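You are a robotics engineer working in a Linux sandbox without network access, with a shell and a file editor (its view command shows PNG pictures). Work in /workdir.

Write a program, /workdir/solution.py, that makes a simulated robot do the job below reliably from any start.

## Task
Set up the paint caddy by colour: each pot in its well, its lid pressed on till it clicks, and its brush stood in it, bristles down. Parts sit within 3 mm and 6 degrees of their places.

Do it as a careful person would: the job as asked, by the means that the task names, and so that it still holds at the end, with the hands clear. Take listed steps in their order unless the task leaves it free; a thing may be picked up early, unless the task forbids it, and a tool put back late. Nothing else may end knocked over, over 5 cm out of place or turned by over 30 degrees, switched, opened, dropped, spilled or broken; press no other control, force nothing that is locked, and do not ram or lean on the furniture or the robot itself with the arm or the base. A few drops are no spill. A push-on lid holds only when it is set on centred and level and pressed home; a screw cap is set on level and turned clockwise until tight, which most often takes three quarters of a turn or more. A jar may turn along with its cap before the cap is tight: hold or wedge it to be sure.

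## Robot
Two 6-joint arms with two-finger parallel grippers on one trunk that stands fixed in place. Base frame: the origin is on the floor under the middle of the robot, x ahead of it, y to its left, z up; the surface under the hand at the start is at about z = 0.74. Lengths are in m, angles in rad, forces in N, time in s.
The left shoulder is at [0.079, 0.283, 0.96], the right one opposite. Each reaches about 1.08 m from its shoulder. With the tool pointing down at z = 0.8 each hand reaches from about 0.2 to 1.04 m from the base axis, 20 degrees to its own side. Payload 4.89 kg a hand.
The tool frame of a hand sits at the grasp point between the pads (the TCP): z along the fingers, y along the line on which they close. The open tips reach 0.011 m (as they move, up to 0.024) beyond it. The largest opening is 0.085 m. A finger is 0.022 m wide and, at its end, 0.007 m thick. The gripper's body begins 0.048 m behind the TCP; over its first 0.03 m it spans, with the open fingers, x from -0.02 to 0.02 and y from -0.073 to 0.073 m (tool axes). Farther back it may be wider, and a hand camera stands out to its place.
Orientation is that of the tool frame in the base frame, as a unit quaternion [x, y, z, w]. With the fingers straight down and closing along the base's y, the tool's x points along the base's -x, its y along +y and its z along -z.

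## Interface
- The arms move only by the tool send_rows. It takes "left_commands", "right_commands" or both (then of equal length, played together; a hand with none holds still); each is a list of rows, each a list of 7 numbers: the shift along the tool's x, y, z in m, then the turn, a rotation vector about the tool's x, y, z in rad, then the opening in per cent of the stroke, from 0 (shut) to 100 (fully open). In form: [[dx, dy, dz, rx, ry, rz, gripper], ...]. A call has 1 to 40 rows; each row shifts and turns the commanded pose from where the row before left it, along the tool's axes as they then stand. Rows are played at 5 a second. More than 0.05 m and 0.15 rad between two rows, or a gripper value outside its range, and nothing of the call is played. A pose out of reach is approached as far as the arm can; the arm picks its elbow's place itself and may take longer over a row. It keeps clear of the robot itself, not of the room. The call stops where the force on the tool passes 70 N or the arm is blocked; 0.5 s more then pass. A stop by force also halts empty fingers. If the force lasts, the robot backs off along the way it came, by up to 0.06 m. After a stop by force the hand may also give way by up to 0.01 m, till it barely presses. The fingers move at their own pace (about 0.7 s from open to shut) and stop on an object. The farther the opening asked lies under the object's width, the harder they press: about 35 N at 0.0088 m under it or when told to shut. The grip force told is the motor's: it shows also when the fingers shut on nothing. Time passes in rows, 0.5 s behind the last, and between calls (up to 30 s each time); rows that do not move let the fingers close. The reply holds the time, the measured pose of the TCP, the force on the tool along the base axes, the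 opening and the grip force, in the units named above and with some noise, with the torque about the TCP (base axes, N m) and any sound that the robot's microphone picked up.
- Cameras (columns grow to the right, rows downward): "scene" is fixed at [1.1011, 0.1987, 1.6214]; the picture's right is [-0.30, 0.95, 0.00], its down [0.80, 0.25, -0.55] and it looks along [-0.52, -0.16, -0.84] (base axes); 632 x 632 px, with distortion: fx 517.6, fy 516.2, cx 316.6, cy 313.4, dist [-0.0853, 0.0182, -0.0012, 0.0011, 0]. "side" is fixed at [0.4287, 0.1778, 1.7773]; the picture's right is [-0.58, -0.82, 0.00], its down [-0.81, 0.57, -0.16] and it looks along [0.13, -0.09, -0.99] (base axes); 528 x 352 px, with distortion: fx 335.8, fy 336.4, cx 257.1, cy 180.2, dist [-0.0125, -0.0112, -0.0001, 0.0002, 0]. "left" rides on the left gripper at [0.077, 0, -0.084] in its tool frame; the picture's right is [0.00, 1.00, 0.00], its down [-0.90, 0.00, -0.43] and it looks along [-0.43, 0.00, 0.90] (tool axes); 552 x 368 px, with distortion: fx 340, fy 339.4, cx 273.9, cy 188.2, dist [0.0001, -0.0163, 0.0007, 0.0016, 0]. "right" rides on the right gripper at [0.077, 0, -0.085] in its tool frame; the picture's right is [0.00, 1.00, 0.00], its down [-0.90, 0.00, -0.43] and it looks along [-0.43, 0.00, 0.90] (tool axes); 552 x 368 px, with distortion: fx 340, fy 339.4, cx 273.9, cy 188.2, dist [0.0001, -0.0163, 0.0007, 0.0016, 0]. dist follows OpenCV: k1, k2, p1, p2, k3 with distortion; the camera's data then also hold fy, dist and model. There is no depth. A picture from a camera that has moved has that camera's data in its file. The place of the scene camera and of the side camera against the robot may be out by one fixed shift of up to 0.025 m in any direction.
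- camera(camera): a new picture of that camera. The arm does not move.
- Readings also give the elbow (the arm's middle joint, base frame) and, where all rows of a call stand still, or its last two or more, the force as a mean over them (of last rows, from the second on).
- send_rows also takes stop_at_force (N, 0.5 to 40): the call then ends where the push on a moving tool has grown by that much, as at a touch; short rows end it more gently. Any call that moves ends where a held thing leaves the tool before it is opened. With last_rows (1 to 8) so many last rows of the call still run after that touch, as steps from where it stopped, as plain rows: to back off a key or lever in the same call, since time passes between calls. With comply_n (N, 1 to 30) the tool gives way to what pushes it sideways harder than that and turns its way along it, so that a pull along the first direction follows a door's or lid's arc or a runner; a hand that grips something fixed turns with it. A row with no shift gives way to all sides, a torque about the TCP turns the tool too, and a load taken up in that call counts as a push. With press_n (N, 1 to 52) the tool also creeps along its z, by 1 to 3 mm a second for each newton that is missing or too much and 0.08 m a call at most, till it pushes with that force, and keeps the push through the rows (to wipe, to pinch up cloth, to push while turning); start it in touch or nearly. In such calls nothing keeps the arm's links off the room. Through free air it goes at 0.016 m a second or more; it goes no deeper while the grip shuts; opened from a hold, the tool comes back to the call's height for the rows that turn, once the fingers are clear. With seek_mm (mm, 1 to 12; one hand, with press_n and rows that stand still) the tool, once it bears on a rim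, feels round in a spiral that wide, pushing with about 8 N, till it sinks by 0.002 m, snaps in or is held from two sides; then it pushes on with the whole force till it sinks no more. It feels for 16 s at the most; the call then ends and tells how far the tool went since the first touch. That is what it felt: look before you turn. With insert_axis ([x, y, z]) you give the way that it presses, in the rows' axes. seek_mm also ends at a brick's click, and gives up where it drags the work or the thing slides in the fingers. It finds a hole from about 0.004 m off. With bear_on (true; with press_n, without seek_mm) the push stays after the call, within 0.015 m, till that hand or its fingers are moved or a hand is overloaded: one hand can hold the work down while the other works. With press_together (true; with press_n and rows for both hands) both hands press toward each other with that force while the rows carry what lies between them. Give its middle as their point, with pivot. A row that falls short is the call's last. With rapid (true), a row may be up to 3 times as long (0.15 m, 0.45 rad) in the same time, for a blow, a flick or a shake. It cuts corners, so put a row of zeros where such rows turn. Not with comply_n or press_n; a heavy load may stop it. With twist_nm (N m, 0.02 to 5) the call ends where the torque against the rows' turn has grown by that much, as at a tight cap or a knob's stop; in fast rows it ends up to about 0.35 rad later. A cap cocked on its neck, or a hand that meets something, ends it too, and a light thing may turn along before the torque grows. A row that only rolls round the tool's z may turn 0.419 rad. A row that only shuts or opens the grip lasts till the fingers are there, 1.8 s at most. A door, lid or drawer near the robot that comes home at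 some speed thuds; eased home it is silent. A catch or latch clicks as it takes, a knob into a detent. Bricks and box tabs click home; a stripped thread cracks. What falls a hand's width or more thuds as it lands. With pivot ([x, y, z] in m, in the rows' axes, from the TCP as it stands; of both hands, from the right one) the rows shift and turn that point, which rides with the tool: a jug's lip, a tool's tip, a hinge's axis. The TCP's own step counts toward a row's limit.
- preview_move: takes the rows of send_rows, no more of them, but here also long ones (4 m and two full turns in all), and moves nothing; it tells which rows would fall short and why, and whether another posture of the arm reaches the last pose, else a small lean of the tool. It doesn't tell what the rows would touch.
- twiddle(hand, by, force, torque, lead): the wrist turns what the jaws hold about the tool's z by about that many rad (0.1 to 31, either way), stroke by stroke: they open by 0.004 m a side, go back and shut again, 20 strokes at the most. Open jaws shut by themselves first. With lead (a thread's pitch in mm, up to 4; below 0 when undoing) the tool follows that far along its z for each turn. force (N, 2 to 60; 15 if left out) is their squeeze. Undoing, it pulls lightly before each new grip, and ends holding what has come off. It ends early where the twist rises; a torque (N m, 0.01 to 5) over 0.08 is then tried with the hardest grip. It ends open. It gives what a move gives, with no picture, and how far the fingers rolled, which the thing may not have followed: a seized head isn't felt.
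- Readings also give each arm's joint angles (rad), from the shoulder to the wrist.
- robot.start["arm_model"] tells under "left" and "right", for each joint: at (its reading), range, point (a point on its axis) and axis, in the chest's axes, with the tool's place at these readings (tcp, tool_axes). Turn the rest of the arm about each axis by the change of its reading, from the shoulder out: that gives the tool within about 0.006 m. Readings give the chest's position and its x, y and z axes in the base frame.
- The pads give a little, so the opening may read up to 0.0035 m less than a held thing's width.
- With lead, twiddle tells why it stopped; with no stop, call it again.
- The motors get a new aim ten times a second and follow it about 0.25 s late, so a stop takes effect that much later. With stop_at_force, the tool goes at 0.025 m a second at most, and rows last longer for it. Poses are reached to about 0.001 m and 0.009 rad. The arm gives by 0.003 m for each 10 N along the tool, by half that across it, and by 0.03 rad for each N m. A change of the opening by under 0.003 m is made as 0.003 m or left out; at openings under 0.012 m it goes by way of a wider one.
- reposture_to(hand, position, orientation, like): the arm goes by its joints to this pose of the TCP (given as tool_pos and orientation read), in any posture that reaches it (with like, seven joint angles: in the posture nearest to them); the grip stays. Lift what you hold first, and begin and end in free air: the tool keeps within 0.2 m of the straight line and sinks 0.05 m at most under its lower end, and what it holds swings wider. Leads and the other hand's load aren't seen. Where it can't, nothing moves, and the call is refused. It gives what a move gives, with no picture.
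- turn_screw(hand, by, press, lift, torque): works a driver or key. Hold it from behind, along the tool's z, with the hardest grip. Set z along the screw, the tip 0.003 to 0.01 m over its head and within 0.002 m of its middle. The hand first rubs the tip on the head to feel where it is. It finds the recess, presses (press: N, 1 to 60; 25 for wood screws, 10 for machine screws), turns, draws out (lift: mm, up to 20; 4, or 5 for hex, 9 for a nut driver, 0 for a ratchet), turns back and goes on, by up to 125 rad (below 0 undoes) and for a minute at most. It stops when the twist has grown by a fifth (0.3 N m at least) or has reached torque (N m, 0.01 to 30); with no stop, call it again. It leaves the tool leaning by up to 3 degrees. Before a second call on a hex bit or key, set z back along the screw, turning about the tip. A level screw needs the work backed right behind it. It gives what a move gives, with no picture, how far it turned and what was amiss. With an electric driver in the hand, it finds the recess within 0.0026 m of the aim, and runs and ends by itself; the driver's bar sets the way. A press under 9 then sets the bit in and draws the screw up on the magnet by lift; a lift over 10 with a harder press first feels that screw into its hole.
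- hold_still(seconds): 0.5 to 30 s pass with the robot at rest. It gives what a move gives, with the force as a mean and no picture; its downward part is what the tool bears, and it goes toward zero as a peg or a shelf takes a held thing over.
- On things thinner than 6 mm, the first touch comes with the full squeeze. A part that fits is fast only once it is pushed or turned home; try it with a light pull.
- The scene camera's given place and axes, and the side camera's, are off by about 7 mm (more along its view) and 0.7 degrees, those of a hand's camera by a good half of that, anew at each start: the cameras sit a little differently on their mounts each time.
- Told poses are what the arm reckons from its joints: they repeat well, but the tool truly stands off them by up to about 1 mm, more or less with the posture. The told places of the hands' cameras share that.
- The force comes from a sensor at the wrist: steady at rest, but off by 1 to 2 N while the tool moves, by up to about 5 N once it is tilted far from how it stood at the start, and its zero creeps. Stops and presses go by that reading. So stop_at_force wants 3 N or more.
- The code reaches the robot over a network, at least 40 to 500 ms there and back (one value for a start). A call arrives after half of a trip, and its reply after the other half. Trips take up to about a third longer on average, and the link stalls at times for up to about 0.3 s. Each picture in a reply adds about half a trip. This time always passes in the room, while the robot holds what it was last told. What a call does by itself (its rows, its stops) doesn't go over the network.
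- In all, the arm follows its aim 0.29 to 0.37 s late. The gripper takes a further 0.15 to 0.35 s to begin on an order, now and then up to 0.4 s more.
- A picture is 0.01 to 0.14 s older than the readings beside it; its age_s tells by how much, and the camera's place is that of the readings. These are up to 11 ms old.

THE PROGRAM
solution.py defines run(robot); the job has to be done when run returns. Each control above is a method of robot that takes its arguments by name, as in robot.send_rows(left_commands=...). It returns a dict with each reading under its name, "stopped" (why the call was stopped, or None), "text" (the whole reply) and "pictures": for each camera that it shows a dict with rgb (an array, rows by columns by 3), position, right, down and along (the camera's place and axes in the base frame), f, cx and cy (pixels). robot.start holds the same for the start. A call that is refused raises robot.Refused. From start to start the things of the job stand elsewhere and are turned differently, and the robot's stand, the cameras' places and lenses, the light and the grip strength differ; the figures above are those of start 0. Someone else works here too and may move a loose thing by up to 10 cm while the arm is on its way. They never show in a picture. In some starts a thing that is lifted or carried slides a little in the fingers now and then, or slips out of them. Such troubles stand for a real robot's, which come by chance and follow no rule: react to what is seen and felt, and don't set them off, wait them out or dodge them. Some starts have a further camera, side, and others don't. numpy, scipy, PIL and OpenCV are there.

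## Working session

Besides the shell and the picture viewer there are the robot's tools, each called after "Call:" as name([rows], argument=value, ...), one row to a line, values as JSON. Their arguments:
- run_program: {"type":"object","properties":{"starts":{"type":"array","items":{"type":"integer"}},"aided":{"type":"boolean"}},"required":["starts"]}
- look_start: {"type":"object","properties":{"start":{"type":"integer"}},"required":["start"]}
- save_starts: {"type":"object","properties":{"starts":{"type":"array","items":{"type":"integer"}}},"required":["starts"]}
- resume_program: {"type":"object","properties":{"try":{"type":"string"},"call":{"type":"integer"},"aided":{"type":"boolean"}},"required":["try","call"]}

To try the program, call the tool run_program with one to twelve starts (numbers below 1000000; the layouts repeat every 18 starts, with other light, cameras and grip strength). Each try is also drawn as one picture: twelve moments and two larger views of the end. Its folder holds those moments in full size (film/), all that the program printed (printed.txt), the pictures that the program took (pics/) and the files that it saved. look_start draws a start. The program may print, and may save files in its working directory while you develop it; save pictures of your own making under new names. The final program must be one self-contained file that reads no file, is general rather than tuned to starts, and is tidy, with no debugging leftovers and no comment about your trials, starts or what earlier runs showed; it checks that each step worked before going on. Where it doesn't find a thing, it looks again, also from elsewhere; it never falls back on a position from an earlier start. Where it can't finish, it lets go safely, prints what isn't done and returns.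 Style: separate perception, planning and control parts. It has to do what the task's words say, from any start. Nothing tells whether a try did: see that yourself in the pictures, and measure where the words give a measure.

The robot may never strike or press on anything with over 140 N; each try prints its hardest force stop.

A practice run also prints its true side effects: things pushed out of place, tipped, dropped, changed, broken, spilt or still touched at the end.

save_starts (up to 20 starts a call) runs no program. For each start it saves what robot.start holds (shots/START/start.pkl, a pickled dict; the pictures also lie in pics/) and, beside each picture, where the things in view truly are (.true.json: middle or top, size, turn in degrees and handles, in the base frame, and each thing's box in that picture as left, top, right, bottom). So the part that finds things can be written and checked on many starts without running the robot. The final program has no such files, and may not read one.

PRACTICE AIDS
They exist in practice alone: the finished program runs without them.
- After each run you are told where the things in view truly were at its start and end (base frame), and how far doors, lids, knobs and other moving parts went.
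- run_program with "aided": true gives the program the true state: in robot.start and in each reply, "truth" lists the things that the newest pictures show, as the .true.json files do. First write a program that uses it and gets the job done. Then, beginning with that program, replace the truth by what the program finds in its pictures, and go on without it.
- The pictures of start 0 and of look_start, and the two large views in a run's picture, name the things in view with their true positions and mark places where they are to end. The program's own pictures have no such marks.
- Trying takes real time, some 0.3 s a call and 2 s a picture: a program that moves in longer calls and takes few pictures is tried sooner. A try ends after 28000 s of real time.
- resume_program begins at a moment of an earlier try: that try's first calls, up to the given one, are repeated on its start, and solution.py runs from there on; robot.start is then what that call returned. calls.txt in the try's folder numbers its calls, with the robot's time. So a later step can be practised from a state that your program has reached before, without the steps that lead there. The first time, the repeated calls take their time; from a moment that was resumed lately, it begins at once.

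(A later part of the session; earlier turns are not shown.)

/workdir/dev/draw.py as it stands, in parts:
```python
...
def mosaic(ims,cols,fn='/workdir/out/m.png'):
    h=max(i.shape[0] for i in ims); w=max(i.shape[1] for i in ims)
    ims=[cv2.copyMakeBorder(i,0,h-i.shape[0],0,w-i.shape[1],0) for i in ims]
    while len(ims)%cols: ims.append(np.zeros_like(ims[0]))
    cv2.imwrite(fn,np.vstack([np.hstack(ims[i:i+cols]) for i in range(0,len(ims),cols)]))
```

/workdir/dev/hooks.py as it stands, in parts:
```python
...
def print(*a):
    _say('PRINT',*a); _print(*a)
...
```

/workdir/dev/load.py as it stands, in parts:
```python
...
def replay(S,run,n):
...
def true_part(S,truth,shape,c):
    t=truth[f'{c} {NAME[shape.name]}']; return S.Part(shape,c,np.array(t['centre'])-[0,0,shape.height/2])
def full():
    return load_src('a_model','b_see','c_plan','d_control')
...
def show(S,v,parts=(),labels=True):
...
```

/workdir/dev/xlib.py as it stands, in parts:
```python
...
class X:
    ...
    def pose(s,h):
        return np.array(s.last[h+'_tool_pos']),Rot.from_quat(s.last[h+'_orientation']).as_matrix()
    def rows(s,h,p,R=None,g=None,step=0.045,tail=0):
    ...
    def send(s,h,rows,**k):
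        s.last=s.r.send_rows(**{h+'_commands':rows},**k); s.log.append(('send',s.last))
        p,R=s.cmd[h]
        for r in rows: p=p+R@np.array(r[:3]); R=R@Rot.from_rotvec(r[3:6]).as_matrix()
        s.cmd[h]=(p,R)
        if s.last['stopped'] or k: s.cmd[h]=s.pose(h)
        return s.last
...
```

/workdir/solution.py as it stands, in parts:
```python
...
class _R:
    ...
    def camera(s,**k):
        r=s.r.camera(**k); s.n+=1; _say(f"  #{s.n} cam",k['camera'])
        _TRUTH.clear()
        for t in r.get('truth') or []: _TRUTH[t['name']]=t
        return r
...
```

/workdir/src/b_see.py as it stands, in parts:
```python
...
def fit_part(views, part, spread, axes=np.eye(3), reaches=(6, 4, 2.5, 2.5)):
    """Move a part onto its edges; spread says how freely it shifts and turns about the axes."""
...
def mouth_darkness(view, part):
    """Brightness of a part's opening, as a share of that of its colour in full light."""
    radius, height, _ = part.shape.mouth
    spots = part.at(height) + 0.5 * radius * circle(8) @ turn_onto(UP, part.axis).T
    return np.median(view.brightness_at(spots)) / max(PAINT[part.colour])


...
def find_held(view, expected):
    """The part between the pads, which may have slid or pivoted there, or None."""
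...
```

```bash
cd /workdir; grep -E "^  #(36[0-8]|39[0-8]|58[2-9]|590|61[5-9]|62[0-3]|232|231|230|229|228|227|226) " runs/012_start0/trace.txt | cut -c1-520; head -30 runs/012_start0/calls.txt
```

```text
  #226 t306 l n1 d42.2 g80 {'stop_at_force': 5} pos [0.6554, 0.3138, 0.7994] F [0.4, 0.4, 0.3] w 0.068 0.1 
  #227 t306 l n1 d5.2 g80 {'stop_at_force': 5} pos [0.6566, 0.3134, 0.7944] F [1.1, 0.1, 1.1] w 0.068 0.1 
  #228 cam left
  #229 t309 l n1 d0.0 g0  pos [0.6566, 0.3131, 0.7948] F [0.7, 0.2, 1.2] w 0.05 34.7 
  #230 t310 l n2 d30.0 g0  pos [0.6565, 0.3134, 0.8249] F [0.4, 0.5, 0.2] w 0.05 35.0 
  #231 t311 l n3 d85.5 g0  pos [0.6564, 0.3134, 0.9098] F [0.1, 0.1, 0.1] w 0.05 34.8 
  #232 t313 l n13 d380.5 g0  pos [0.6433, 0.2023, 0.9096] F [-0.4, 0.0, 0.3] w 0.0256 1.6 stopped in row 4 (left hand): the held thing left the tool; the commanded pose is now the measured one heard: thud
  #360 t472 r n18 d17.5 g0 {'stop_at_force': 10} pos [0.6501, 0.0877, 0.8183] F [-0.9, -0.4, 1.0] w 0.0568 34.3 stopped in row 18 (right hand): the force on the tool changed by as much as was asked; the commanded pose now lies on the row's line, as far along as the tool got
  #361 t475 r n11 d10.0 g0 {'stop_at_force': 16} pos [0.6504, 0.0879, 0.8183] F [-1.3, -0.4, 1.7] w 0.0568 34.9 stopped in row 11 (right hand): the force on the tool changed by as much as was asked; the commanded pose now lies on the row's line, as far along as the tool got
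  #362 cam right
  #363 t476 r n1 d0.0 g87  pos [0.6507, 0.0871, 0.8172] F [-0.8, 0.1, -0.7] w 0.0749 0.0 
  #364 t477 r n1 d36.2 g87  pos [0.6498, 0.0864, 0.8539] F [-0.7, 0.5, -0.7] w 0.0749 0.0 
  #365 t479 r n1 d0.0 g42  pos [0.6499, 0.0866, 0.8538] F [-0.5, 0.0, -0.5] w 0.0355 0.1 
  #366 t480 r n1 d7.6 g42 {'stop_at_force': 5} pos [0.6488, 0.0864, 0.8462] F [-0.6, 0.0, 0.1] w 0.0355 0.1 
  #367 t486 r n30 d29.9 g42 {'stop_at_force': 36} pos [0.6494, 0.0871, 0.8369] F [-0.5, -0.2, 2.8] w 0.0452 2.2 stopped in row 29 (right hand): the force on the tool changed by as much as was asked; the commanded pose now lies on the row's line, as far along as the tool got heard: snap
  #368 t487 r n1 d30.0 g42  pos [0.6492, 0.0862, 0.8669] F [0.0, 0.6, -0.1] w 0.0355 0.1 
  #390 t517 r n18 d17.2 g0 {'stop_at_force': 10} pos [0.6475, -0.0013, 0.818] F [0.0, -0.3, 0.9] w 0.0564 34.1 stopped in row 18 (right hand): the force on the tool changed by as much as was asked; the commanded pose now lies on the row's line, as far along as the tool got
  #391 t520 r n11 d10.0 g0 {'stop_at_force': 16} pos [0.6482, -0.0008, 0.8179] F [-0.2, 0.1, 1.7] w 0.0564 34.6 stopped in row 11 (right hand): the force on the tool changed by as much as was asked; the commanded pose now lies on the row's line, as far along as the tool got
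  #392 cam right
  #393 t522 r n1 d0.0 g87  pos [0.6474, -0.0012, 0.8168] F [-0.6, -0.1, -0.5] w 0.0745 0.0  heard: snap
  #394 t522 r n1 d36.6 g87  pos [0.6471, -0.0016, 0.8537] F [-0.5, -0.7, -0.7] w 0.0745 0.0 
  #395 t524 r n1 d0.0 g42  pos [0.6472, -0.0016, 0.8535] F [-0.7, -0.1, -0.6] w 0.0365 0.1 
  #396 t525 r n1 d7.2 g42 {'stop_at_force': 5} pos [0.6477, -0.0021, 0.8469] F [-0.3, 0.1, 0.1] w 0.0365 0.0 
  #397 t531 r n31 d30.5 g42 {'stop_at_force': 36} pos [0.6491, -0.0009, 0.8393] F [0.7, 0.1, 4.7] w 0.0333 0.8 stopped in row 28 (right hand): the force on the tool changed by as much as was asked; the commanded pose now lies on the row's line, as far along as the tool got
  #398 t533 r n1 d30.0 g42  pos [0.648, -0.0019, 0.8673] F [-0.3, -0.4, -1.2] w 0.0359 0.0 
  #582 t748 l n18 d17.3 g0 {'stop_at_force': 10} pos [0.6484, -0.0895, 0.82] F [0.7, 0.2, 1.6] w 0.0564 33.7 stopped in row 17 (left hand): the force on the tool changed by as much as was asked; the commanded pose now lies on the row's line, as far along as the tool got
  #583 t751 l n11 d10.0 g0 {'stop_at_force': 16} pos [0.6488, -0.0895, 0.82] F [0.3, 0.2, 2.9] w 0.0564 33.9 stopped in row 11 (left hand): the force on the tool changed by as much as was asked; the commanded pose now lies on the row's line, as far along as the tool got
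  #584 cam left
  #585 t753 l n1 d0.0 g87  pos [0.6476, -0.0889, 0.8188] F [0.3, 0.7, 0.4] w 0.0745 0.1 
  #586 t754 l n1 d34.6 g87  pos [0.6481, -0.0889, 0.8536] F [0.3, 0.0, 0.1] w 0.0745 0.0 
  #587 t755 l n1 d0.0 g42  pos [0.6481, -0.0889, 0.8538] F [0.4, 0.0, 0.1] w 0.0365 0.0 
  #588 t756 l n1 d7.6 g42 {'stop_at_force': 5} pos [0.6475, -0.0882, 0.8457] F [1.1, 0.4, 0.6] w 0.0365 0.0 
  #589 t763 l n30 d29.3 g42 {'stop_at_force': 36} pos [0.6481, -0.0888, 0.8376] F [0.3, 0.0, 4.3] w 0.0365 0.1 stopped in row 30 (left hand): the force on the tool changed by as much as was asked; the commanded pose now lies on the row's line, as far along as the tool got heard: snap
  #590 t764 l n1 d30.0 g42  pos [0.6469, -0.0877, 0.8658] F [0.8, 1.0, 0.3] w 0.0365 0.1 
  #615 t799 r n18 d17.3 g0 {'stop_at_force': 10} pos [0.5753, 0.0449, 0.8181] F [0.4, 1.0, 1.1] w 0.056 34.6 stopped in row 18 (right hand): the force on the tool changed by as much as was asked; the commanded pose now lies on the row's line, as far along as the tool got
  #616 t802 r n11 d10.0 g0 {'stop_at_force': 16} pos [0.5753, 0.0452, 0.818] F [-0.4, 0.3, 2.3] w 0.056 35.1 stopped in row 11 (right hand): the force on the tool changed by as much as was asked; the commanded pose now lies on the row's line, as far along as the tool got
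  #617 cam right
  #618 t804 r n1 d0.0 g87  pos [0.5753, 0.0451, 0.8172] F [-0.3, 1.0, 0.0] w 0.0739 0.0  heard: snap
  #619 t804 r n1 d36.2 g87  pos [0.5751, 0.0446, 0.8537] F [-0.3, 0.6, -0.9] w 0.0739 0.1 
  #620 t806 r n1 d0.0 g42  pos [0.5752, 0.0447, 0.8537] F [-0.1, 0.3, -0.6] w 0.0359 0.0 
  #621 t807 r n1 d7.6 g42 {'stop_at_force': 5} pos [0.5745, 0.0422, 0.8461] F [-0.5, 0.5, -0.7] w 0.0359 0.1 
  #622 t813 r n30 d29.7 g42 {'stop_at_force': 36} pos [0.5753, 0.0433, 0.8394] F [-0.2, 0.7, 2.8] w 0.0319 0.0 stopped in row 26 (right hand): the force on the tool changed by as much as was asked; the commanded pose now lies on the row's line, as far along as the tool got
  #623 t815 r n1 d30.0 g42  pos [0.5743, 0.0426, 0.8686] F [-0.3, 0.6, -0.4] w 0.0359 0.1 
1 1.1 s send_rows
2 2.0 s send_rows
3 4.3 s send_rows
4 6.7 s send_rows
5 7.6 s send_rows
6 9.5 s send_rows
7 9.6 s camera
8 11.0 s send_rows
9 11.1 s camera
10 12.4 s send_rows
11 12.6 s camera
12 14.1 s send_rows
13 14.2 s camera
14 15.8 s send_rows
15 15.9 s camera
16 18.5 s send_rows
17 19.4 s send_rows
18 20.3 s send_rows
19 22.8 s send_rows
20 22.9 s camera
21 25.2 s send_rows
22 25.3 s camera
23 26.6 s send_rows
24 26.7 s camera
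25 28.3 s send_rows
26 28.4 s camera
27 30.0 s send_rows
28 30.1 s camera
29 40.3 s send_rows
30 42.6 s send_rows
```

```bash
cd /workdir; cat shots/0/pics/000_scene.true.json | python -c "
import json,sys
d=json.load(sys.stdin)
print(d.keys())
for t in d['things']: print(t)
" | cut -c1-420 | head -30; grep -n "heard" runs/*/trace.txt runs/*/printed.txt | cut -c1-60 | head -20
```

```text
dict_keys(['time_s', 'things'])
{'name': 'paint caddy', 'centre': [0.61, 0.0, 0.753], 'size': [0.27, 0.16, 0.026], 'yaw': -90.0, 'tilt': 0, 'foot_top_z': [0.74, 0.766], 'box': [218, 281, 374, 387]}
{'name': 'red paint pot', 'centre': [0.549, 0.217, 0.767], 'size': [0.05, 0.05, 0.055], 'yaw': -107.0, 'tilt': 0, 'foot_top_z': [0.74, 0.795], 'box': [398, 311, 428, 347]}
{'name': 'red chubby brush', 'centre': [0.745, -0.291, 0.817], 'size': [0.017, 0.017, 0.142], 'yaw': -95.0, 'tilt': 0, 'foot_top_z': [0.746, 0.888], 'box': [110, 310, 135, 345]}
{'name': 'yellow paint pot', 'centre': [0.748, 0.211, 0.767], 'size': [0.05, 0.05, 0.055], 'yaw': -67.0, 'tilt': 0, 'foot_top_z': [0.74, 0.795], 'box': [372, 401, 404, 439]}
{'name': 'yellow chubby brush', 'centre': [0.755, -0.159, 0.817], 'size': [0.017, 0.017, 0.142], 'yaw': -95.0, 'tilt': 0, 'foot_top_z': [0.746, 0.888], 'box': [175, 334, 195, 368]}
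{'name': 'blue paint pot', 'centre': [0.489, -0.19, 0.767], 'size': [0.05, 0.05, 0.055], 'yaw': -159.0, 'tilt': 0, 'foot_top_z': [0.74, 0.795], 'box': [217, 242, 244, 276]}
{'name': 'blue chubby brush', 'centre': [0.748, -0.247, 0.817], 'size': [0.017, 0.017, 0.142], 'yaw': -95.0, 'tilt': 0, 'foot_top_z': [0.746, 0.888], 'box': [132, 318, 155, 353]}
{'name': 'orange paint pot', 'centre': [0.671, 0.26, 0.767], 'size': [0.05, 0.05, 0.055], 'yaw': -9.0, 'tilt': 0, 'foot_top_z': [0.74, 0.795], 'box': [406, 370, 439, 407]}
{'name': 'orange chubby brush', 'centre': [0.741, -0.334, 0.817], 'size': [0.017, 0.017, 0.142], 'yaw': -95.0, 'tilt': 0, 'foot_top_z': [0.746, 0.888], 'box': [90, 302, 116, 337]}
{'name': 'green paint pot', 'centre': [0.579, 0.368, 0.767], 'size': [0.05, 0.05, 0.055], 'yaw': 83.0, 'tilt': 0, 'foot_top_z': [0.74, 0.795], 'box': [470, 343, 504, 380]}
{'name': 'green chubby brush', 'centre': [0.752, -0.203, 0.817], 'size': [0.017, 0.017, 0.142], 'yaw': -95.0, 'tilt': 0, 'foot_top_z': [0.746, 0.888], 'box': [153, 325, 175, 360]}
{'name': 'red funnel lid', 'centre': [0.574, -0.325, 0.751], 'size': [0.057, 0.057, 0.022], 'yaw': -125.0, 'tilt': 0, 'foot_top_z': [0.74, 0.762], 'box': [144, 267, 174, 294]}
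{'name': 'yellow funnel lid', 'centre': [0.59, -0.213, 0.751], 'size': [0.057, 0.057, 0.022], 'yaw': 164.0, 'tilt': 0, 'foot_top_z': [0.74, 0.762], 'box': [189, 285, 218, 313]}
{'name': 'blue funnel lid', 'centre': [0.743, 0.116, 0.751], 'size': [0.057, 0.057, 0.022], 'yaw': -13.0, 'tilt': 0, 'foot_top_z': [0.74, 0.762], 'box': [320, 391, 352, 424]}
{'name': 'orange funnel lid', 'centre': [0.472, -0.332, 0.751], 'size': [0.057, 0.057, 0.022], 'yaw': 6.0, 'tilt': 0, 'foot_top_z': [0.74, 0.762], 'box': [163, 232, 190, 258]}
{'name': 'green funnel lid', 'centre': [0.466, 0.29, 0.751], 'size': [0.057, 0.057, 0.022], 'yaw': -84.0, 'tilt': 0, 'foot_top_z': [0.74, 0.762], 'box': [439, 296, 469, 325]}
runs/012_start0/trace.txt:289:  #232 t313 l n13 d380.5 g0  p
runs/012_start0/trace.txt:447:  #367 t486 r n30 d29.9 g42 {'
runs/012_start0/trace.txt:483:  #393 t522 r n1 d0.0 g87  pos
runs/012_start0/trace.txt:711:  #589 t763 l n30 d29.3 g42 {'
runs/012_start0/trace.txt:750:  #618 t804 r n1 d0.0 g87  pos
runs/005_start0/printed.txt:39:  >> push12 | False | ['heard
```

```bash
cd /workdir; cat dev/xlib.py; cat runs/005_start0/printed.txt | cut -c1-220 | tail -45; cat dev/x5.py dev/x6.py dev/x7.py | head -60
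```

```text
import numpy as np, pickle, time
from scipy.spatial.transform import Rotation as Rot
DOWN=np.diag([-1.,1.,-1.])
def ori(yaw=0.,pitch=0.):
    return Rot.from_euler('z',yaw).as_matrix()@DOWN@Rot.from_euler('y',pitch).as_matrix()
class X:
    def __init__(s,robot):
        s.r=robot; s.last=robot.start; s.log=[('start',robot.start)]
        s.cmd={h:s.pose(h) for h in('left','right')}
        s.grip={h:min(100,robot.start[h+'_width']/0.085*100) for h in('left','right')}
    def pose(s,h):
        return np.array(s.last[h+'_tool_pos']),Rot.from_quat(s.last[h+'_orientation']).as_matrix()
    def rows(s,h,p,R=None,g=None,step=0.045,tail=0):
        p0,R0=s.cmd[h]; R=R0 if R is None else R; p=np.array(p,float)
        if g is not None: s.grip[h]=g
        rv=Rot.from_matrix(R0.T@R).as_rotvec()
        n=int(max(1,np.ceil(np.linalg.norm(p-p0)/step),np.ceil(np.linalg.norm(rv)/0.14)))
        out=[];Rc=R0
        for i in range(n):
            out.append([*map(float,Rc.T@(p-p0)/n),*map(float,rv/n),s.grip[h]]); Rc=Rc@Rot.from_rotvec(rv/n).as_matrix()
        return out+[[0,0,0,0,0,0,s.grip[h]]]*tail
    def send(s,h,rows,**k):
        s.last=s.r.send_rows(**{h+'_commands':rows},**k); s.log.append(('send',s.last))
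        p,R=s.cmd[h]
        for r in rows: p=p+R@np.array(r[:3]); R=R@Rot.from_rotvec(r[3:6]).as_matrix()
        s.cmd[h]=(p,R)
        if s.last['stopped'] or k: s.cmd[h]=s.pose(h)
        return s.last
    def move(s,h,p,R=None,g=None,step=0.045,tail=0,**k):
        r=s.send(h,s.rows(h,p,R,g,step,tail),**k)
        print('move',h,np.round(p,4),'err mm',np.round((s.pose(h)[0]-p)*1e3,1),'rot',None if R is None else np.round(Rot.from_matrix(R.T@s.pose(h)[1]).as_rotvec(),4),r['stopped'],r.get('sound',''),'t',r['time'],'F',r[h+'_ft_force'],'w',r[h+'_width'],r[h+'_grasp_force'])
        return r
    def cam(s,c,tag=''):
        r=s.r.camera(camera=c); r['pose']=s.pose(c) if c in s.cmd else None; r['width']=s.last.get(c+'_width'); s.log.append(('cam '+c+' '+tag,r)); return r
    def save(s,n='log.pkl'): pickle.dump(s.log,open(n,'wb'))
settle 2 [-0.6 -0.1  0. ]
  >> (0, 0) | True | [] [0.649, -0.0886, 0.8239] [-0.4, 0.3, -0.4] [-0.04, -0.06, 0.01] 0.0564 [([0.648, -0.088, 0.773], 0, [0.746, 0.801]), ([0.649, -0.088, 0.81], 5, [0.796, 0.825])]
settle 2 [-0.4 -0.3  0.9]
  >> (0, 0.0005) | True | [] [0.6486, -0.0879, 0.8236] [-0.6, -0.2, -0.4] [0.01, -0.06, 0.01] 0.0564 [([0.647, -0.087, 0.773], 0, [0.746, 0.801]), ([0.649, -0.087, 0.81], 7, [0.794, 0.826])]
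settle 2 [-0.6  0.3 -0.3]
  >> (0, 0.001) | True | [] [0.6489, -0.0879, 0.8216] [-0.1, -0.2, 0.3] [0.03, -0.03, 0.03] 0.0564 [([0.647, -0.088, 0.774], 0, [0.746, 0.801]), ([0.649, -0.087, 0.808], 8, [0.792, 0.824])]
settle 2 [-1.2  0.4  0. ]
  >> (0, 0.0015) | True | [] [0.6488, -0.0878, 0.822] [-0.5, 0.3, 0.5] [-0.05, -0.07, 0.02] 0.0564 [([0.648, -0.088, 0.774], 0, [0.746, 0.801]), ([0.649, -0.087, 0.808], 9, [0.792, 0.825])]
settle 2 [-0.3  0.5 -0.4]
  >> (0, 0.002) | True | [] [0.6486, -0.0873, 0.8249] [-0.7, 0.2, 0.1] [-0.1, -0.12, 0.01] 0.0564 [([0.647, -0.087, 0.774], 0, [0.746, 0.801]), ([0.649, -0.087, 0.811], 9, [0.795, 0.828])]
settle 2 [-0.8  0.3  0.1]
  >> (0, 0.003) | True | [] [0.6497, -0.0865, 0.8252] [-0.1, -0.2, 0.3] [-0.15, -0.04, 0.01] 0.0564 [([0.647, -0.087, 0.774], 1, [0.746, 0.801]), ([0.65, -0.086, 0.812], 9, [0.795, 0.829])]
settle 2 [-0.2 -0.6  0.5]
  >> (0, 0) | True | [] [0.6486, -0.088, 0.8218] [-0.6, 0.5, 0.6] [-0.08, -0.09, 0.02] 0.0564 [([0.647, -0.088, 0.773], 0, [0.746, 0.801]), ([0.649, -0.087, 0.808], 9, [0.792, 0.825])]
settle 2 [ 0.3  0.7 -0.4]
  >> (0.0005, 0) | True | [] [0.6484, -0.0885, 0.822] [-0.1, 1.0, 0.2] [-0.17, -0.01, 0.0] 0.0564 [([0.647, -0.088, 0.773], 0, [0.746, 0.801]), ([0.649, -0.088, 0.808], 9, [0.792, 0.825])]
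settle 1 [-0.2 -0.2 -0.2]
  >> (0.001, 0) | True | [] [0.6489, -0.0885, 0.8221] [-0.6, 0.3, 0.2] [-0.06, -0.04, 0.04] 0.0564 [([0.647, -0.088, 0.773], 0, [0.746, 0.801]), ([0.65, -0.088, 0.809], 9, [0.792, 0.826])]
settle 2 [-0.  -0.6 -0.5]
  >> (0.0015, 0) | True | [] [0.6499, -0.0883, 0.8231] [-0.1, -0.2, -0.1] [-0.01, -0.01, 0.02] 0.0564 [([0.647, -0.088, 0.773], 0, [0.746, 0.801]), ([0.651, -0.087, 0.809], 9, [0.793, 0.826])]
settle 2 [ 0.6 -0.4  0.6]
  >> (0.002, 0) | True | [] [0.6496, -0.0882, 0.8221] [-0.9, 0.2, 0.4] [-0.05, -0.08, 0.02] 0.0564 [([0.647, -0.088, 0.773], 0, [0.746, 0.801]), ([0.65, -0.087, 0.809], 10, [0.792, 0.826])]
settle 2 [-0.9  0.9 -0.7]
  >> (0, 0) | True | [] [0.6485, -0.089, 0.8224] [-0.2, 0.2, 0.6] [-0.05, -0.03, 0.02] 0.0564 [([0.647, -0.088, 0.773], 0, [0.746, 0.801]), ([0.649, -0.088, 0.809], 10, [0.791, 0.826])]
settle 2 [ 0.1 -0.6  0.7]
  >> final | True | [] [0.6484, -0.0878, 0.8237] [-0.7, 0.4, 0.3] [-0.08, -0.08, 0.0] 0.0564 [([0.647, -0.088, 0.773], 0, [0.746, 0.801]), ([0.649, -0.087, 0.81], 10, [0.793, 0.828])]
  >> push0 | False | [] [0.6484, -0.088, 0.8221] [-1.1, 0.0, 0.4] [-0.02, -0.16, 0.02] 0.0564 [([0.647, -0.088, 0.773], 0, [0.746, 0.801]), ([0.649, -0.087, 0.809], 10, [0.791, 0.826])]
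  >> push1 | False | [] [0.6484, -0.088, 0.8219] [-0.3, -0.1, 2.1] [-0.02, -0.08, 0.02] 0.0564 [([0.647, -0.088, 0.773], 0, [0.746, 0.801]), ([0.649, -0.087, 0.808], 10, [0.791, 0.826])]
  >> push2 | False | [] [0.6486, -0.0881, 0.8217] [-1.1, -0.7, 6.7] [-0.08, -0.06, 0.01] 0.0564 [([0.647, -0.088, 0.773], 0, [0.746, 0.801]), ([0.649, -0.087, 0.808], 10, [0.791, 0.826])]
  >> push3 | False | [] [0.6488, -0.0881, 0.8217] [-1.6, -0.8, 8.5] [-0.11, -0.08, 0.0] 0.0564 [([0.647, -0.088, 0.773], 0, [0.746, 0.801]), ([0.649, -0.088, 0.808], 10, [0.791, 0.825])]
  >> push4 | False | [] [0.6483, -0.088, 0.8184] [-0.9, 0.0, 6.8] [-0.08, 0.06, 0.0] 0.056 [([0.648, -0.087, 0.773], 0, [0.746, 0.801]), ([0.648, -0.088, 0.805], 0, [0.794, 0.816])]
  >> push5 | False | [] [0.6484, -0.0879, 0.8183] [-0.7, -0.1, 8.8] [-0.08, 0.06, 0.01] 0.056 [([0.648, -0.087, 0.773], 0, [0.746, 0.801]), ([0.648, -0.087, 0.805], 0, [0.794, 0.816])]
  >> push6 | False | [] [0.6484, -0.0878, 0.8183] [-1.8, -0.7, 11.4] [-0.06, 0.02, 0.02] 0.056 [([0.648, -0.087, 0.773], 0, [0.746, 0.801]), ([0.648, -0.087, 0.805], 0, [0.794, 0.816])]
  >> push7 | False | [] [0.6486, -0.0878, 0.8181] [-2.5, -0.8, 15.2] [-0.15, 0.04, 0.02] 0.056 [([0.648, -0.087, 0.773], 0, [0.746, 0.801]), ([0.648, -0.087, 0.805], 0, [0.794, 0.816])]
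  >> push8 | False | [] [0.6488, -0.088, 0.8179] [-2.7, -1.2, 17.1] [-0.14, 0.09, -0.01] 0.056 [([0.648, -0.088, 0.773], 0, [0.746, 0.801]), ([0.648, -0.087, 0.805], 0, [0.794, 0.816])]
  >> push9 | False | [] [0.6487, -0.0878, 0.8172] [-1.4, -0.9, 17.9] [0.0, -0.01, 0.0] 0.056 [([0.648, -0.088, 0.773], 0, [0.746, 0.801]), ([0.648, -0.087, 0.805], 0, [0.794, 0.816])]
  >> push10 | False | [] [0.6489, -0.0879, 0.8157] [-1.3, -0.7, 19.0] [-0.05, 0.04, 0.0] 0.056 [([0.648, -0.088, 0.773], 0, [0.746, 0.801]), ([0.648, -0.087, 0.805], 0, [0.794, 0.816])]
  >> push11 | False | [] [0.6491, -0.0879, 0.8144] [-1.7, -0.8, 19.0] [-0.05, -0.01, 0.01] 0.056 [([0.648, -0.088, 0.773], 0, [0.746, 0.801]), ([0.648, -0.087, 0.805], 0, [0.794, 0.816])]
  >> push12 | False | ['heard: snap'] [0.649, -0.0881, 0.8133] [-2.8, -1.3, 20.3] [-0.13, 0.01, 0.03] 0.056 [([0.648, -0.088, 0.773], 0, [0.746, 0.801]), ([0.648, -0.088, 0.804], 0, [0.793, 0.815])]
  >> push13 | False | [] [0.6491, -0.0882, 0.813] [-2.6, -1.2, 24.1] [-0.22, 0.03, 0.02] 0.056 [([0.648, -0.088, 0.773], 0, [0.746, 0.801]), ([0.648, -0.088, 0.804], 0, [0.793, 0.815])]
move right [ 0.6491 -0.0882  0.813 ] err mm [ 0.  -0.5 -0.5] rot None None  t 122.6 F [-0.7, 0.8, 0.6] w 0.0752 0.1
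move right [ 0.6484 -0.0886  0.9   ] err mm [ 0.1 -1.3 -0.6] rot [-0.002 -0.002  0.   ] None  t 123.7 F [-0.6, 0.5, -0.2] w 0.0752 0.0
  >> end | False | [] [0.6485, -0.0899, 0.8994] [-0.6, 0.5, -0.2] [-0.08, -0.07, -0.01] 0.0752 [([0.648, -0.088, 0.773], 0, [0.746, 0.801]), ([0.648, -0.088, 0.804], 0, [0.793, 0.815])]
def run(robot):
    x=X(robot); h='right'; O=ori()
    x.move('left',[0.38,0.40,1.12],ori())
    def err(tag):
        p,R=x.pose(h); print(tag,np.round((p-x.cmd[h][0])*1e3,1),np.round(Rot.from_matrix(x.cmd[h][1].T@R).as_rotvec()*1e3),x.last['time'])
    for tgt in ([.65,-.1,.9],[.7,-.05,.88]):
        x.move(h,tgt,O); err('arrive')
        for i in range(3): x.send(h,[[0,0,0,0,0,0,100]]); err('zero row')
        for i in range(2): x.last=robot.hold_still(seconds=1.0); err('hold')
        for d in [(.0003,0,0)]*5+[(-.0003,0,0)]*5+[(0,.0003,0)]*5+[(0,-.0003,0)]*5:
            p0=x.pose(h)[0]; x.send(h,x.rows(h,x.cmd[h][0]+d)); err('step %s moved %s'%(d,np.round((x.pose(h)[0]-p0)*1e3,1)))
        for i in range(6):
            x.send(h,x.rows(h,x.cmd[h][0]+[0,0,-.004],step=.002)); err('down')
    x.cam('scene'); x.cam('side')
def run(robot):
    x=X(robot)
    x.move('left',[0.55,0.40,1.05],ori())
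    x.move('right',[0.55,-0.1,1.0],ori(np.pi/2))
    # left camera looks along -y
    x.move('left',[0.55,0.30,1.03],ori(-np.pi/2,0))
    x.move('left',[0.55,0.12,1.03],ori(-np.pi/2,-1.1))
    for g in (100,87,67,38,20):
        x.move('right',[0.55,-0.1,1.0],ori(np.pi/2),g=g); r=x.cam('left','g%d'%g); r['rp']=x.pose('right'); r['rw']=x.last['right_width']
    x.move('right',[0.55,-0.1,1.0],ori(0),g=100); r=x.cam('left','side'); r['rp']=x.pose('right'); r['rw']=x.last['right_width']
    x.move('right',[0.55,-0.15,0.92],ori(0),g=100); r=x.cam('left','side'); r['rp']=x.pose('right'); r['rw']=x.last['right_width']
    x.save()
def both(x,pl,pr,Rl,Rr):
    x.move('left',pl,Rl); x.move('right',pr,Rr)
def run(robot):
    x=X(robot)
    for (px,py,lean) in [(0.60,0.30,0.3),(0.70,0.30,0.0),(0.70,0.17,0.0)]:
        both(x,[px,py,1.15],[px,-py,1.15],ori(0,lean),ori(0,lean))
        x.cam('left','survey'); x.cam('right','survey')
    x.save()
```

```bash
cd /workdir; cat dev/xlib.py > solution.py; cat >> solution.py <<'EOF'

def run(robot):
    x=X(robot); h='right'
    def st(tag):
        r=x.last; t={q['name']:q for q in r.get('truth') or []}
        print(tag,r[h+'_tool_pos'],r[h+'_ft_force'],r[h+'_width'],[l for l in r['text'].splitlines() if l.startswith('heard')],[(t[n]['centre'],t[n]['foot_top_z']) for n in ('yellow paint pot','yellow funnel lid') if n in t])
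    st('start'); p=x.pose(h)[0]
    x.send(h,x.rows(h,p,g=0)); st('closed')
    x.send(h,x.rows(h,p+[0,0,.010],step=.002,tail=2)); x.last['truth']=robot.camera(camera=h)['truth']; st('lifted')
    x.send(h,x.rows(h,p,step=.002,tail=2)); x.last['truth']=robot.camera(camera=h)['truth']; st('down')
    x.send(h,x.rows(h,p,g=87)); st('open')
    x.send(h,x.rows(h,p+[0,0,.08])); x.last['truth']=robot.camera(camera=h)['truth']; st('up')
EOF
```

```text
(no output)
```

Call:
resume_program(try="012_start0", call=393, aided=true)

```text
start 0: the program ran to its end; ended at 531 s after 8 calls; force stops 0; side effects: none; picture: runs/013_start0/film.png
truly, at the start (base frame, m): paint caddy middle [0.61, 0.0, 0.753], turned -90.0 degrees; red paint pot middle [0.549, 0.217, 0.767], turned -107.0 degrees; red chubby brush middle [0.745, -0.291, 0.817], turned -95.0 degrees; yellow paint pot middle [0.748, 0.211, 0.767], turned -67.0 degrees; yellow chubby brush middle [0.755, -0.159, 0.817], turned -95.0 degrees; blue paint pot middle [0.489, -0.19, 0.767], turned -159.0 degrees; blue chubby brush middle [0.748, -0.247, 0.817], turned -95.0 degrees; orange paint pot middle [0.671, 0.26, 0.767], turned -9.0 degrees; orange chubby brush middle [0.741, -0.334, 0.817], turned -95.0 degrees; green paint pot middle [0.579, 0.368, 0.767], turned 83.0 degrees; green chubby brush middle [0.752, -0.203, 0.817], turned -95.0 degrees; red funnel lid middle [0.574, -0.325, 0.751], turned -125.0 degrees; yellow funnel lid middle [0.59, -0.213, 0.751], turned 164.0 degrees; blue funnel lid middle [0.743, 0.116, 0.751], turned -13.0 degrees; orange funnel lid middle [0.472, -0.332, 0.751], turned 6.0 degrees; green funnel lid middle [0.466, 0.29, 0.751], turned -84.0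 degrees
truly, at the end (base frame, m): paint caddy middle [0.61, 0.0, 0.753], turned -90.0 degrees; red paint pot middle [0.648, 0.087, 0.773], turned -115.0 degrees; red chubby brush middle [0.745, -0.291, 0.817], turned -95.0 degrees; yellow paint pot middle [0.647, 0.0, 0.773], turned -81.0 degrees; yellow chubby brush middle [0.755, -0.159, 0.817], turned -95.0 degrees; blue paint pot middle [0.647, -0.088, 0.773], turned -158.0 degrees; blue chubby brush middle [0.748, -0.247, 0.817], turned -95.0 degrees; orange paint pot middle [0.572, 0.044, 0.773], turned -34.0 degrees; orange chubby brush middle [0.741, -0.334, 0.817], turned -95.0 degrees; green paint pot middle [0.686, 0.306, 0.765], turned 139.0 degrees; green chubby brush middle [0.752, -0.203, 0.817], turned -95.0 degrees; red funnel lid middle [0.648, 0.087, 0.804], turned -88.0 degrees; yellow funnel lid middle [0.647, -0.001, 0.805], turned 149.0 degrees; blue funnel lid middle [0.743, 0.116, 0.751], turned -13.0 degrees; orange funnel lid middle [0.472, -0.332, 0.751], turned 6.0 degrees; green funnel lid middle [0.466, 0.29, 0.751], turned -84.0 degrees
start [0.6472, -0.0011, 0.8168] [-0.6, -0.1, -0.5] 0.0745 ['heard: snap'] [([0.647, 0.0, 0.773], [0.746, 0.801]), ([0.647, -0.001, 0.805], [0.794, 0.816])]
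closed [0.6472, -0.0011, 0.817] [-0.5, 0.0, -0.4] 0.0564 [] [([0.647, 0.0, 0.773], [0.746, 0.801]), ([0.647, -0.001, 0.805], [0.794, 0.816])]
lifted [0.6472, -0.0011, 0.8271] [-0.2, 0.4, -1.1] 0.0564 [] [([0.647, 0.0, 0.784], [0.756, 0.811]), ([0.647, -0.001, 0.815], [0.804, 0.826])]
down [0.6472, -0.0013, 0.817] [-0.5, 0.4, -0.1] 0.0564 [] [([0.647, 0.0, 0.773], [0.746, 0.801]), ([0.647, -0.001, 0.805], [0.794, 0.816])]
open [0.6472, -0.0013, 0.817] [-0.2, 0.7, -0.6] 0.0745 [] [([0.647, 0.0, 0.773], [0.746, 0.801]), ([0.647, -0.001, 0.805], [0.794, 0.816])]
up [0.6475, -0.0011, 0.8972] [-0.5, 0.2, -0.4] 0.0745 [] [([0.647, 0.0, 0.773], [0.746, 0.801]), ([0.647, -0.001, 0.805], [0.794, 0.816])]
```

```bash
cd /workdir/dev; grep -n -B3 "held in tool \[-4.9" ../runs/012_start0/trace.txt | cut -c1-100; grep -n -B3 "blue lid is no longer" ../runs/012_start0/trace.txt | cut -c1-130; grep -n -A9 "confirm right blue brush" ../runs/012_start0/trace.txt | cut -c1-130;  grep -n -A9 "confirm right red brush" ../runs/012_start0/trace.txt | cut -c1-130; python - <<'EOF'
import pickle
d=pickle.load(open('/workdir/shots/0/start.pkl','rb'))
for j in d['arm_model']['left'].items(): print(j)
EOF
```

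```text
128-  #109 t158 l n2 d56.2 g0  pos [0.748, 0.2111, 0.8807] F [0.4, -0.3, -0.4] w 0.0492 34.7 
129-  #110 t160 l n8 d237.2 g0  pos [0.6901, -0.0202, 0.8793] F [0.4, 0.6, 0.6] w 0.0492 34.2 
130-  #111 cam left
131:   held in tool [-4.9, 0.2, 16.6] tilt 4.8 err [5.9, -2.3, -4.7] true_tilt 0
643-  #533 t683 l n1 d36.7 g87 {'stop_at_force': 5} pos [0.7442, 0.1165, 0.7706] F [0.8, 0.7, 0.9] w 0.0745 0.0 
644-  #534 t684 l n1 d5.8 g87 {'stop_at_force': 5} pos [0.744, 0.117, 0.7649] F [0.8, 1.0, 0.0] w 0.0745 0.1 
645-  #535 cam left
646:PRINT Trying again: the blue lid is no longer between the fingers.
935:confirm right blue brush
936-  #778 t1012 r n2 d60.0 g38  pos [0.6472, -0.0889, 0.9447] F [0.2, 0.0, -0.5] w 0.0325 0.2 
937-  #779 t1012 r n1 d19.3 g38  pos [0.647, -0.0889, 0.9633] F [0.0, 0.6, -0.7] w 0.0325 0.1 
938-  #780 cam right
939-  #781 t1014 r n2 d60.7 g38  pos [0.6472, -0.0895, 1.024] F [0.9, 0.5, -1.1] w 0.0325 0.1 
940-  #782 cam right
941-PRINT Trying again: the blue brush does not stand in its place.
942-  #783 t1015 r n2 d70.0 g38  pos [0.647, -0.0898, 1.094] F [0.4, 0.5, -1.4] w 0.0325 0.0 
943-survey
944-  #784 t1016 r n1 d43.6 g38  pos [0.647, -0.0898, 1.1378] F [0.4, 0.4, -0.7] w 0.0325 0.2 
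1120:confirm right red brush
1121-  #938 t1208 r n2 d60.0 g38  pos [0.6455, 0.0854, 0.9442] F [0.1, -0.2, -0.4] w 0.0325 0.1 
1122-  #939 t1209 r n1 d20.0 g38  pos [0.6453, 0.0845, 0.9641] F [0.0, 0.8, -0.1] w 0.0325 0.1 
1123-  #940 t1210 r n1 d15.9 g38  pos [0.659, 0.0936, 0.9643] F [-0.2, 0.4, -0.4] w 0.0325 0.0 
1124-  #941 cam right
1125-  #942 t1212 r n2 d59.9 g38  pos [0.6591, 0.0937, 1.0245] F [0.0, 0.7, -0.3] w 0.0325 0.1 
1126-  #943 t1213 r n1 d15.7 g38  pos [0.6459, 0.0852, 1.0239] F [0.1, 0.7, 0.4] w 0.0325 0.0 
1127-  #944 cam right
1128-PRINT Trying again: the red brush does not stand in its place.
1129-  #945 t1214 r n2 d70.0 g38  pos [0.646, 0.0852, 1.0937] F [0.8, 0.7, 0.1] w 0.0325 0.1 
('at', [-0.14032, 0.33144, 0.0, 1.39347, 1.72456, 1.57062, -0.14102])
('range', [[-2.96706, 2.96706], [-1.65806, 1.95477], [0.0, 0.0], [0.03491, 2.86234], [-1.15192, 4.76475], [-2.96706, 2.96706], [-3.05433, 3.05433]])
('point', [[0.06, 0.42, 0.0], [0.0793, 0.2834, 0.0], [0.0793, 0.2834, 0.0], [0.1979, 0.4324, 0.4019], [0.5815, 0.4866, 0.3417], [0.5992, 0.3608, 0.3417], [0.6982, 0.3748, 0.2417]])
('axis', [[0.0, 0.0, -1.0], [-0.1398, 0.9902, 0.0], [0.0, 0.0, 0.0], [-0.1398, 0.9902, 0.0], [0.1398, -0.9902, 0.0], [0.9902, 0.1398, -0.0004], [0.0003, 0.0002, 1.0]])
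('slides', [False, False, False, False, False, False, False])
('tcp', [0.6982, 0.3748, 0.0996])
('tool_axes', [[-1.0, 0.0007, 0.0003], [0.0007, 1.0, -0.0002], [-0.0003, -0.0002, -1.0]])
```

```bash
cd /workdir/dev; cat > t13.py <<'EOF'
from load import *; from draw import *
S=full(); R='012_start0'; ims=[]
v,held,tr=replay(S,R,111); t=true_part(S,tr,S.POT,'yellow'); f=S.find_held(v,held)
print(S.fit_part([v],held,S.IN_GRIP,v.tool.axes).__dict__, S.fit_part([v],f,S.IN_GRIP,v.tool.axes).__dict__)
ims.append(show(S,v,[f]))
v,held,tr=replay(S,R,535); t=true_part(S,tr,S.LID,'blue'); s=S.fit_part([v],t,S.STANDING,reaches=(12,8,4,2.5)); print(s.outline,s.mouth,S.mouth_darkness(v,s.part),s.part.foot-t.foot)
ims.append(show(S,v,[s.part]))
for n in (780,782):
    v,held,tr=replay(S,R,n); t=true_part(S,tr,S.BRUSH,'blue'); s=S.fit_part([v],t,S.ANY_POSE); print(s.outline,s.part.foot-t.foot,s.part.tilt,tr['blue chubby brush'])
    ims.append(show(S,v,[s.part]))
mosaic(ims,1)
EOF
python t13.py
```

```text
{'part': Part(shape=Shape(name='pot', height=0.055, radius=0.025, profile=((0.0235, 0.0), (0.025, 0.0015), (0.025, 0.055)), mouth=(0.023, 0.055, (0.0, 1.0)), grip_height=0.043, seat=0.006), colour='yellow', foot=array([ 0.69095103, -0.01941841,  0.82487537]), axis=array([-0.01225531,  0.00224014,  0.99992239])), 'outline': np.float64(0.7368421052631579), 'mouth': np.float64(0.8958333333333334)} {'part': Part(shape=Shape(name='pot', height=0.055, radius=0.025, profile=((0.0235, 0.0), (0.025, 0.0015), (0.025, 0.055)), mouth=(0.023, 0.055, (0.0, 1.0)), grip_height=0.043, seat=0.006), colour='yellow', foot=array([ 0.6909688 , -0.01939965,  0.82486979]), axis=array([-0.01259727,  0.00171986,  0.99991917])), 'outline': np.float64(0.7368421052631579), 'mouth': np.float64(0.8958333333333334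)}
0.9322033898305084 0.625 0.32286587 [0.00077977 0.00081637 0.00055455]
0.323943661971831 [ 0.00740163 -0.00364287 -0.00319323] 0.0441640546587747 {'name': 'blue chubby brush', 'centre': [0.648, -0.088, 0.821], 'size': [0.017, 0.017, 0.142], 'yaw': -162.0, 'tilt': 0, 'foot_top_z': [0.75, 0.892]}
0.2 [-0.0039939  -0.01033088  0.00239614] 0.06265776232619123 {'name': 'blue chubby brush', 'centre': [0.648, -0.088, 0.821], 'size': [0.017, 0.017, 0.142], 'yaw': -162.0, 'tilt': 0, 'foot_top_z': [0.75, 0.892]}
```

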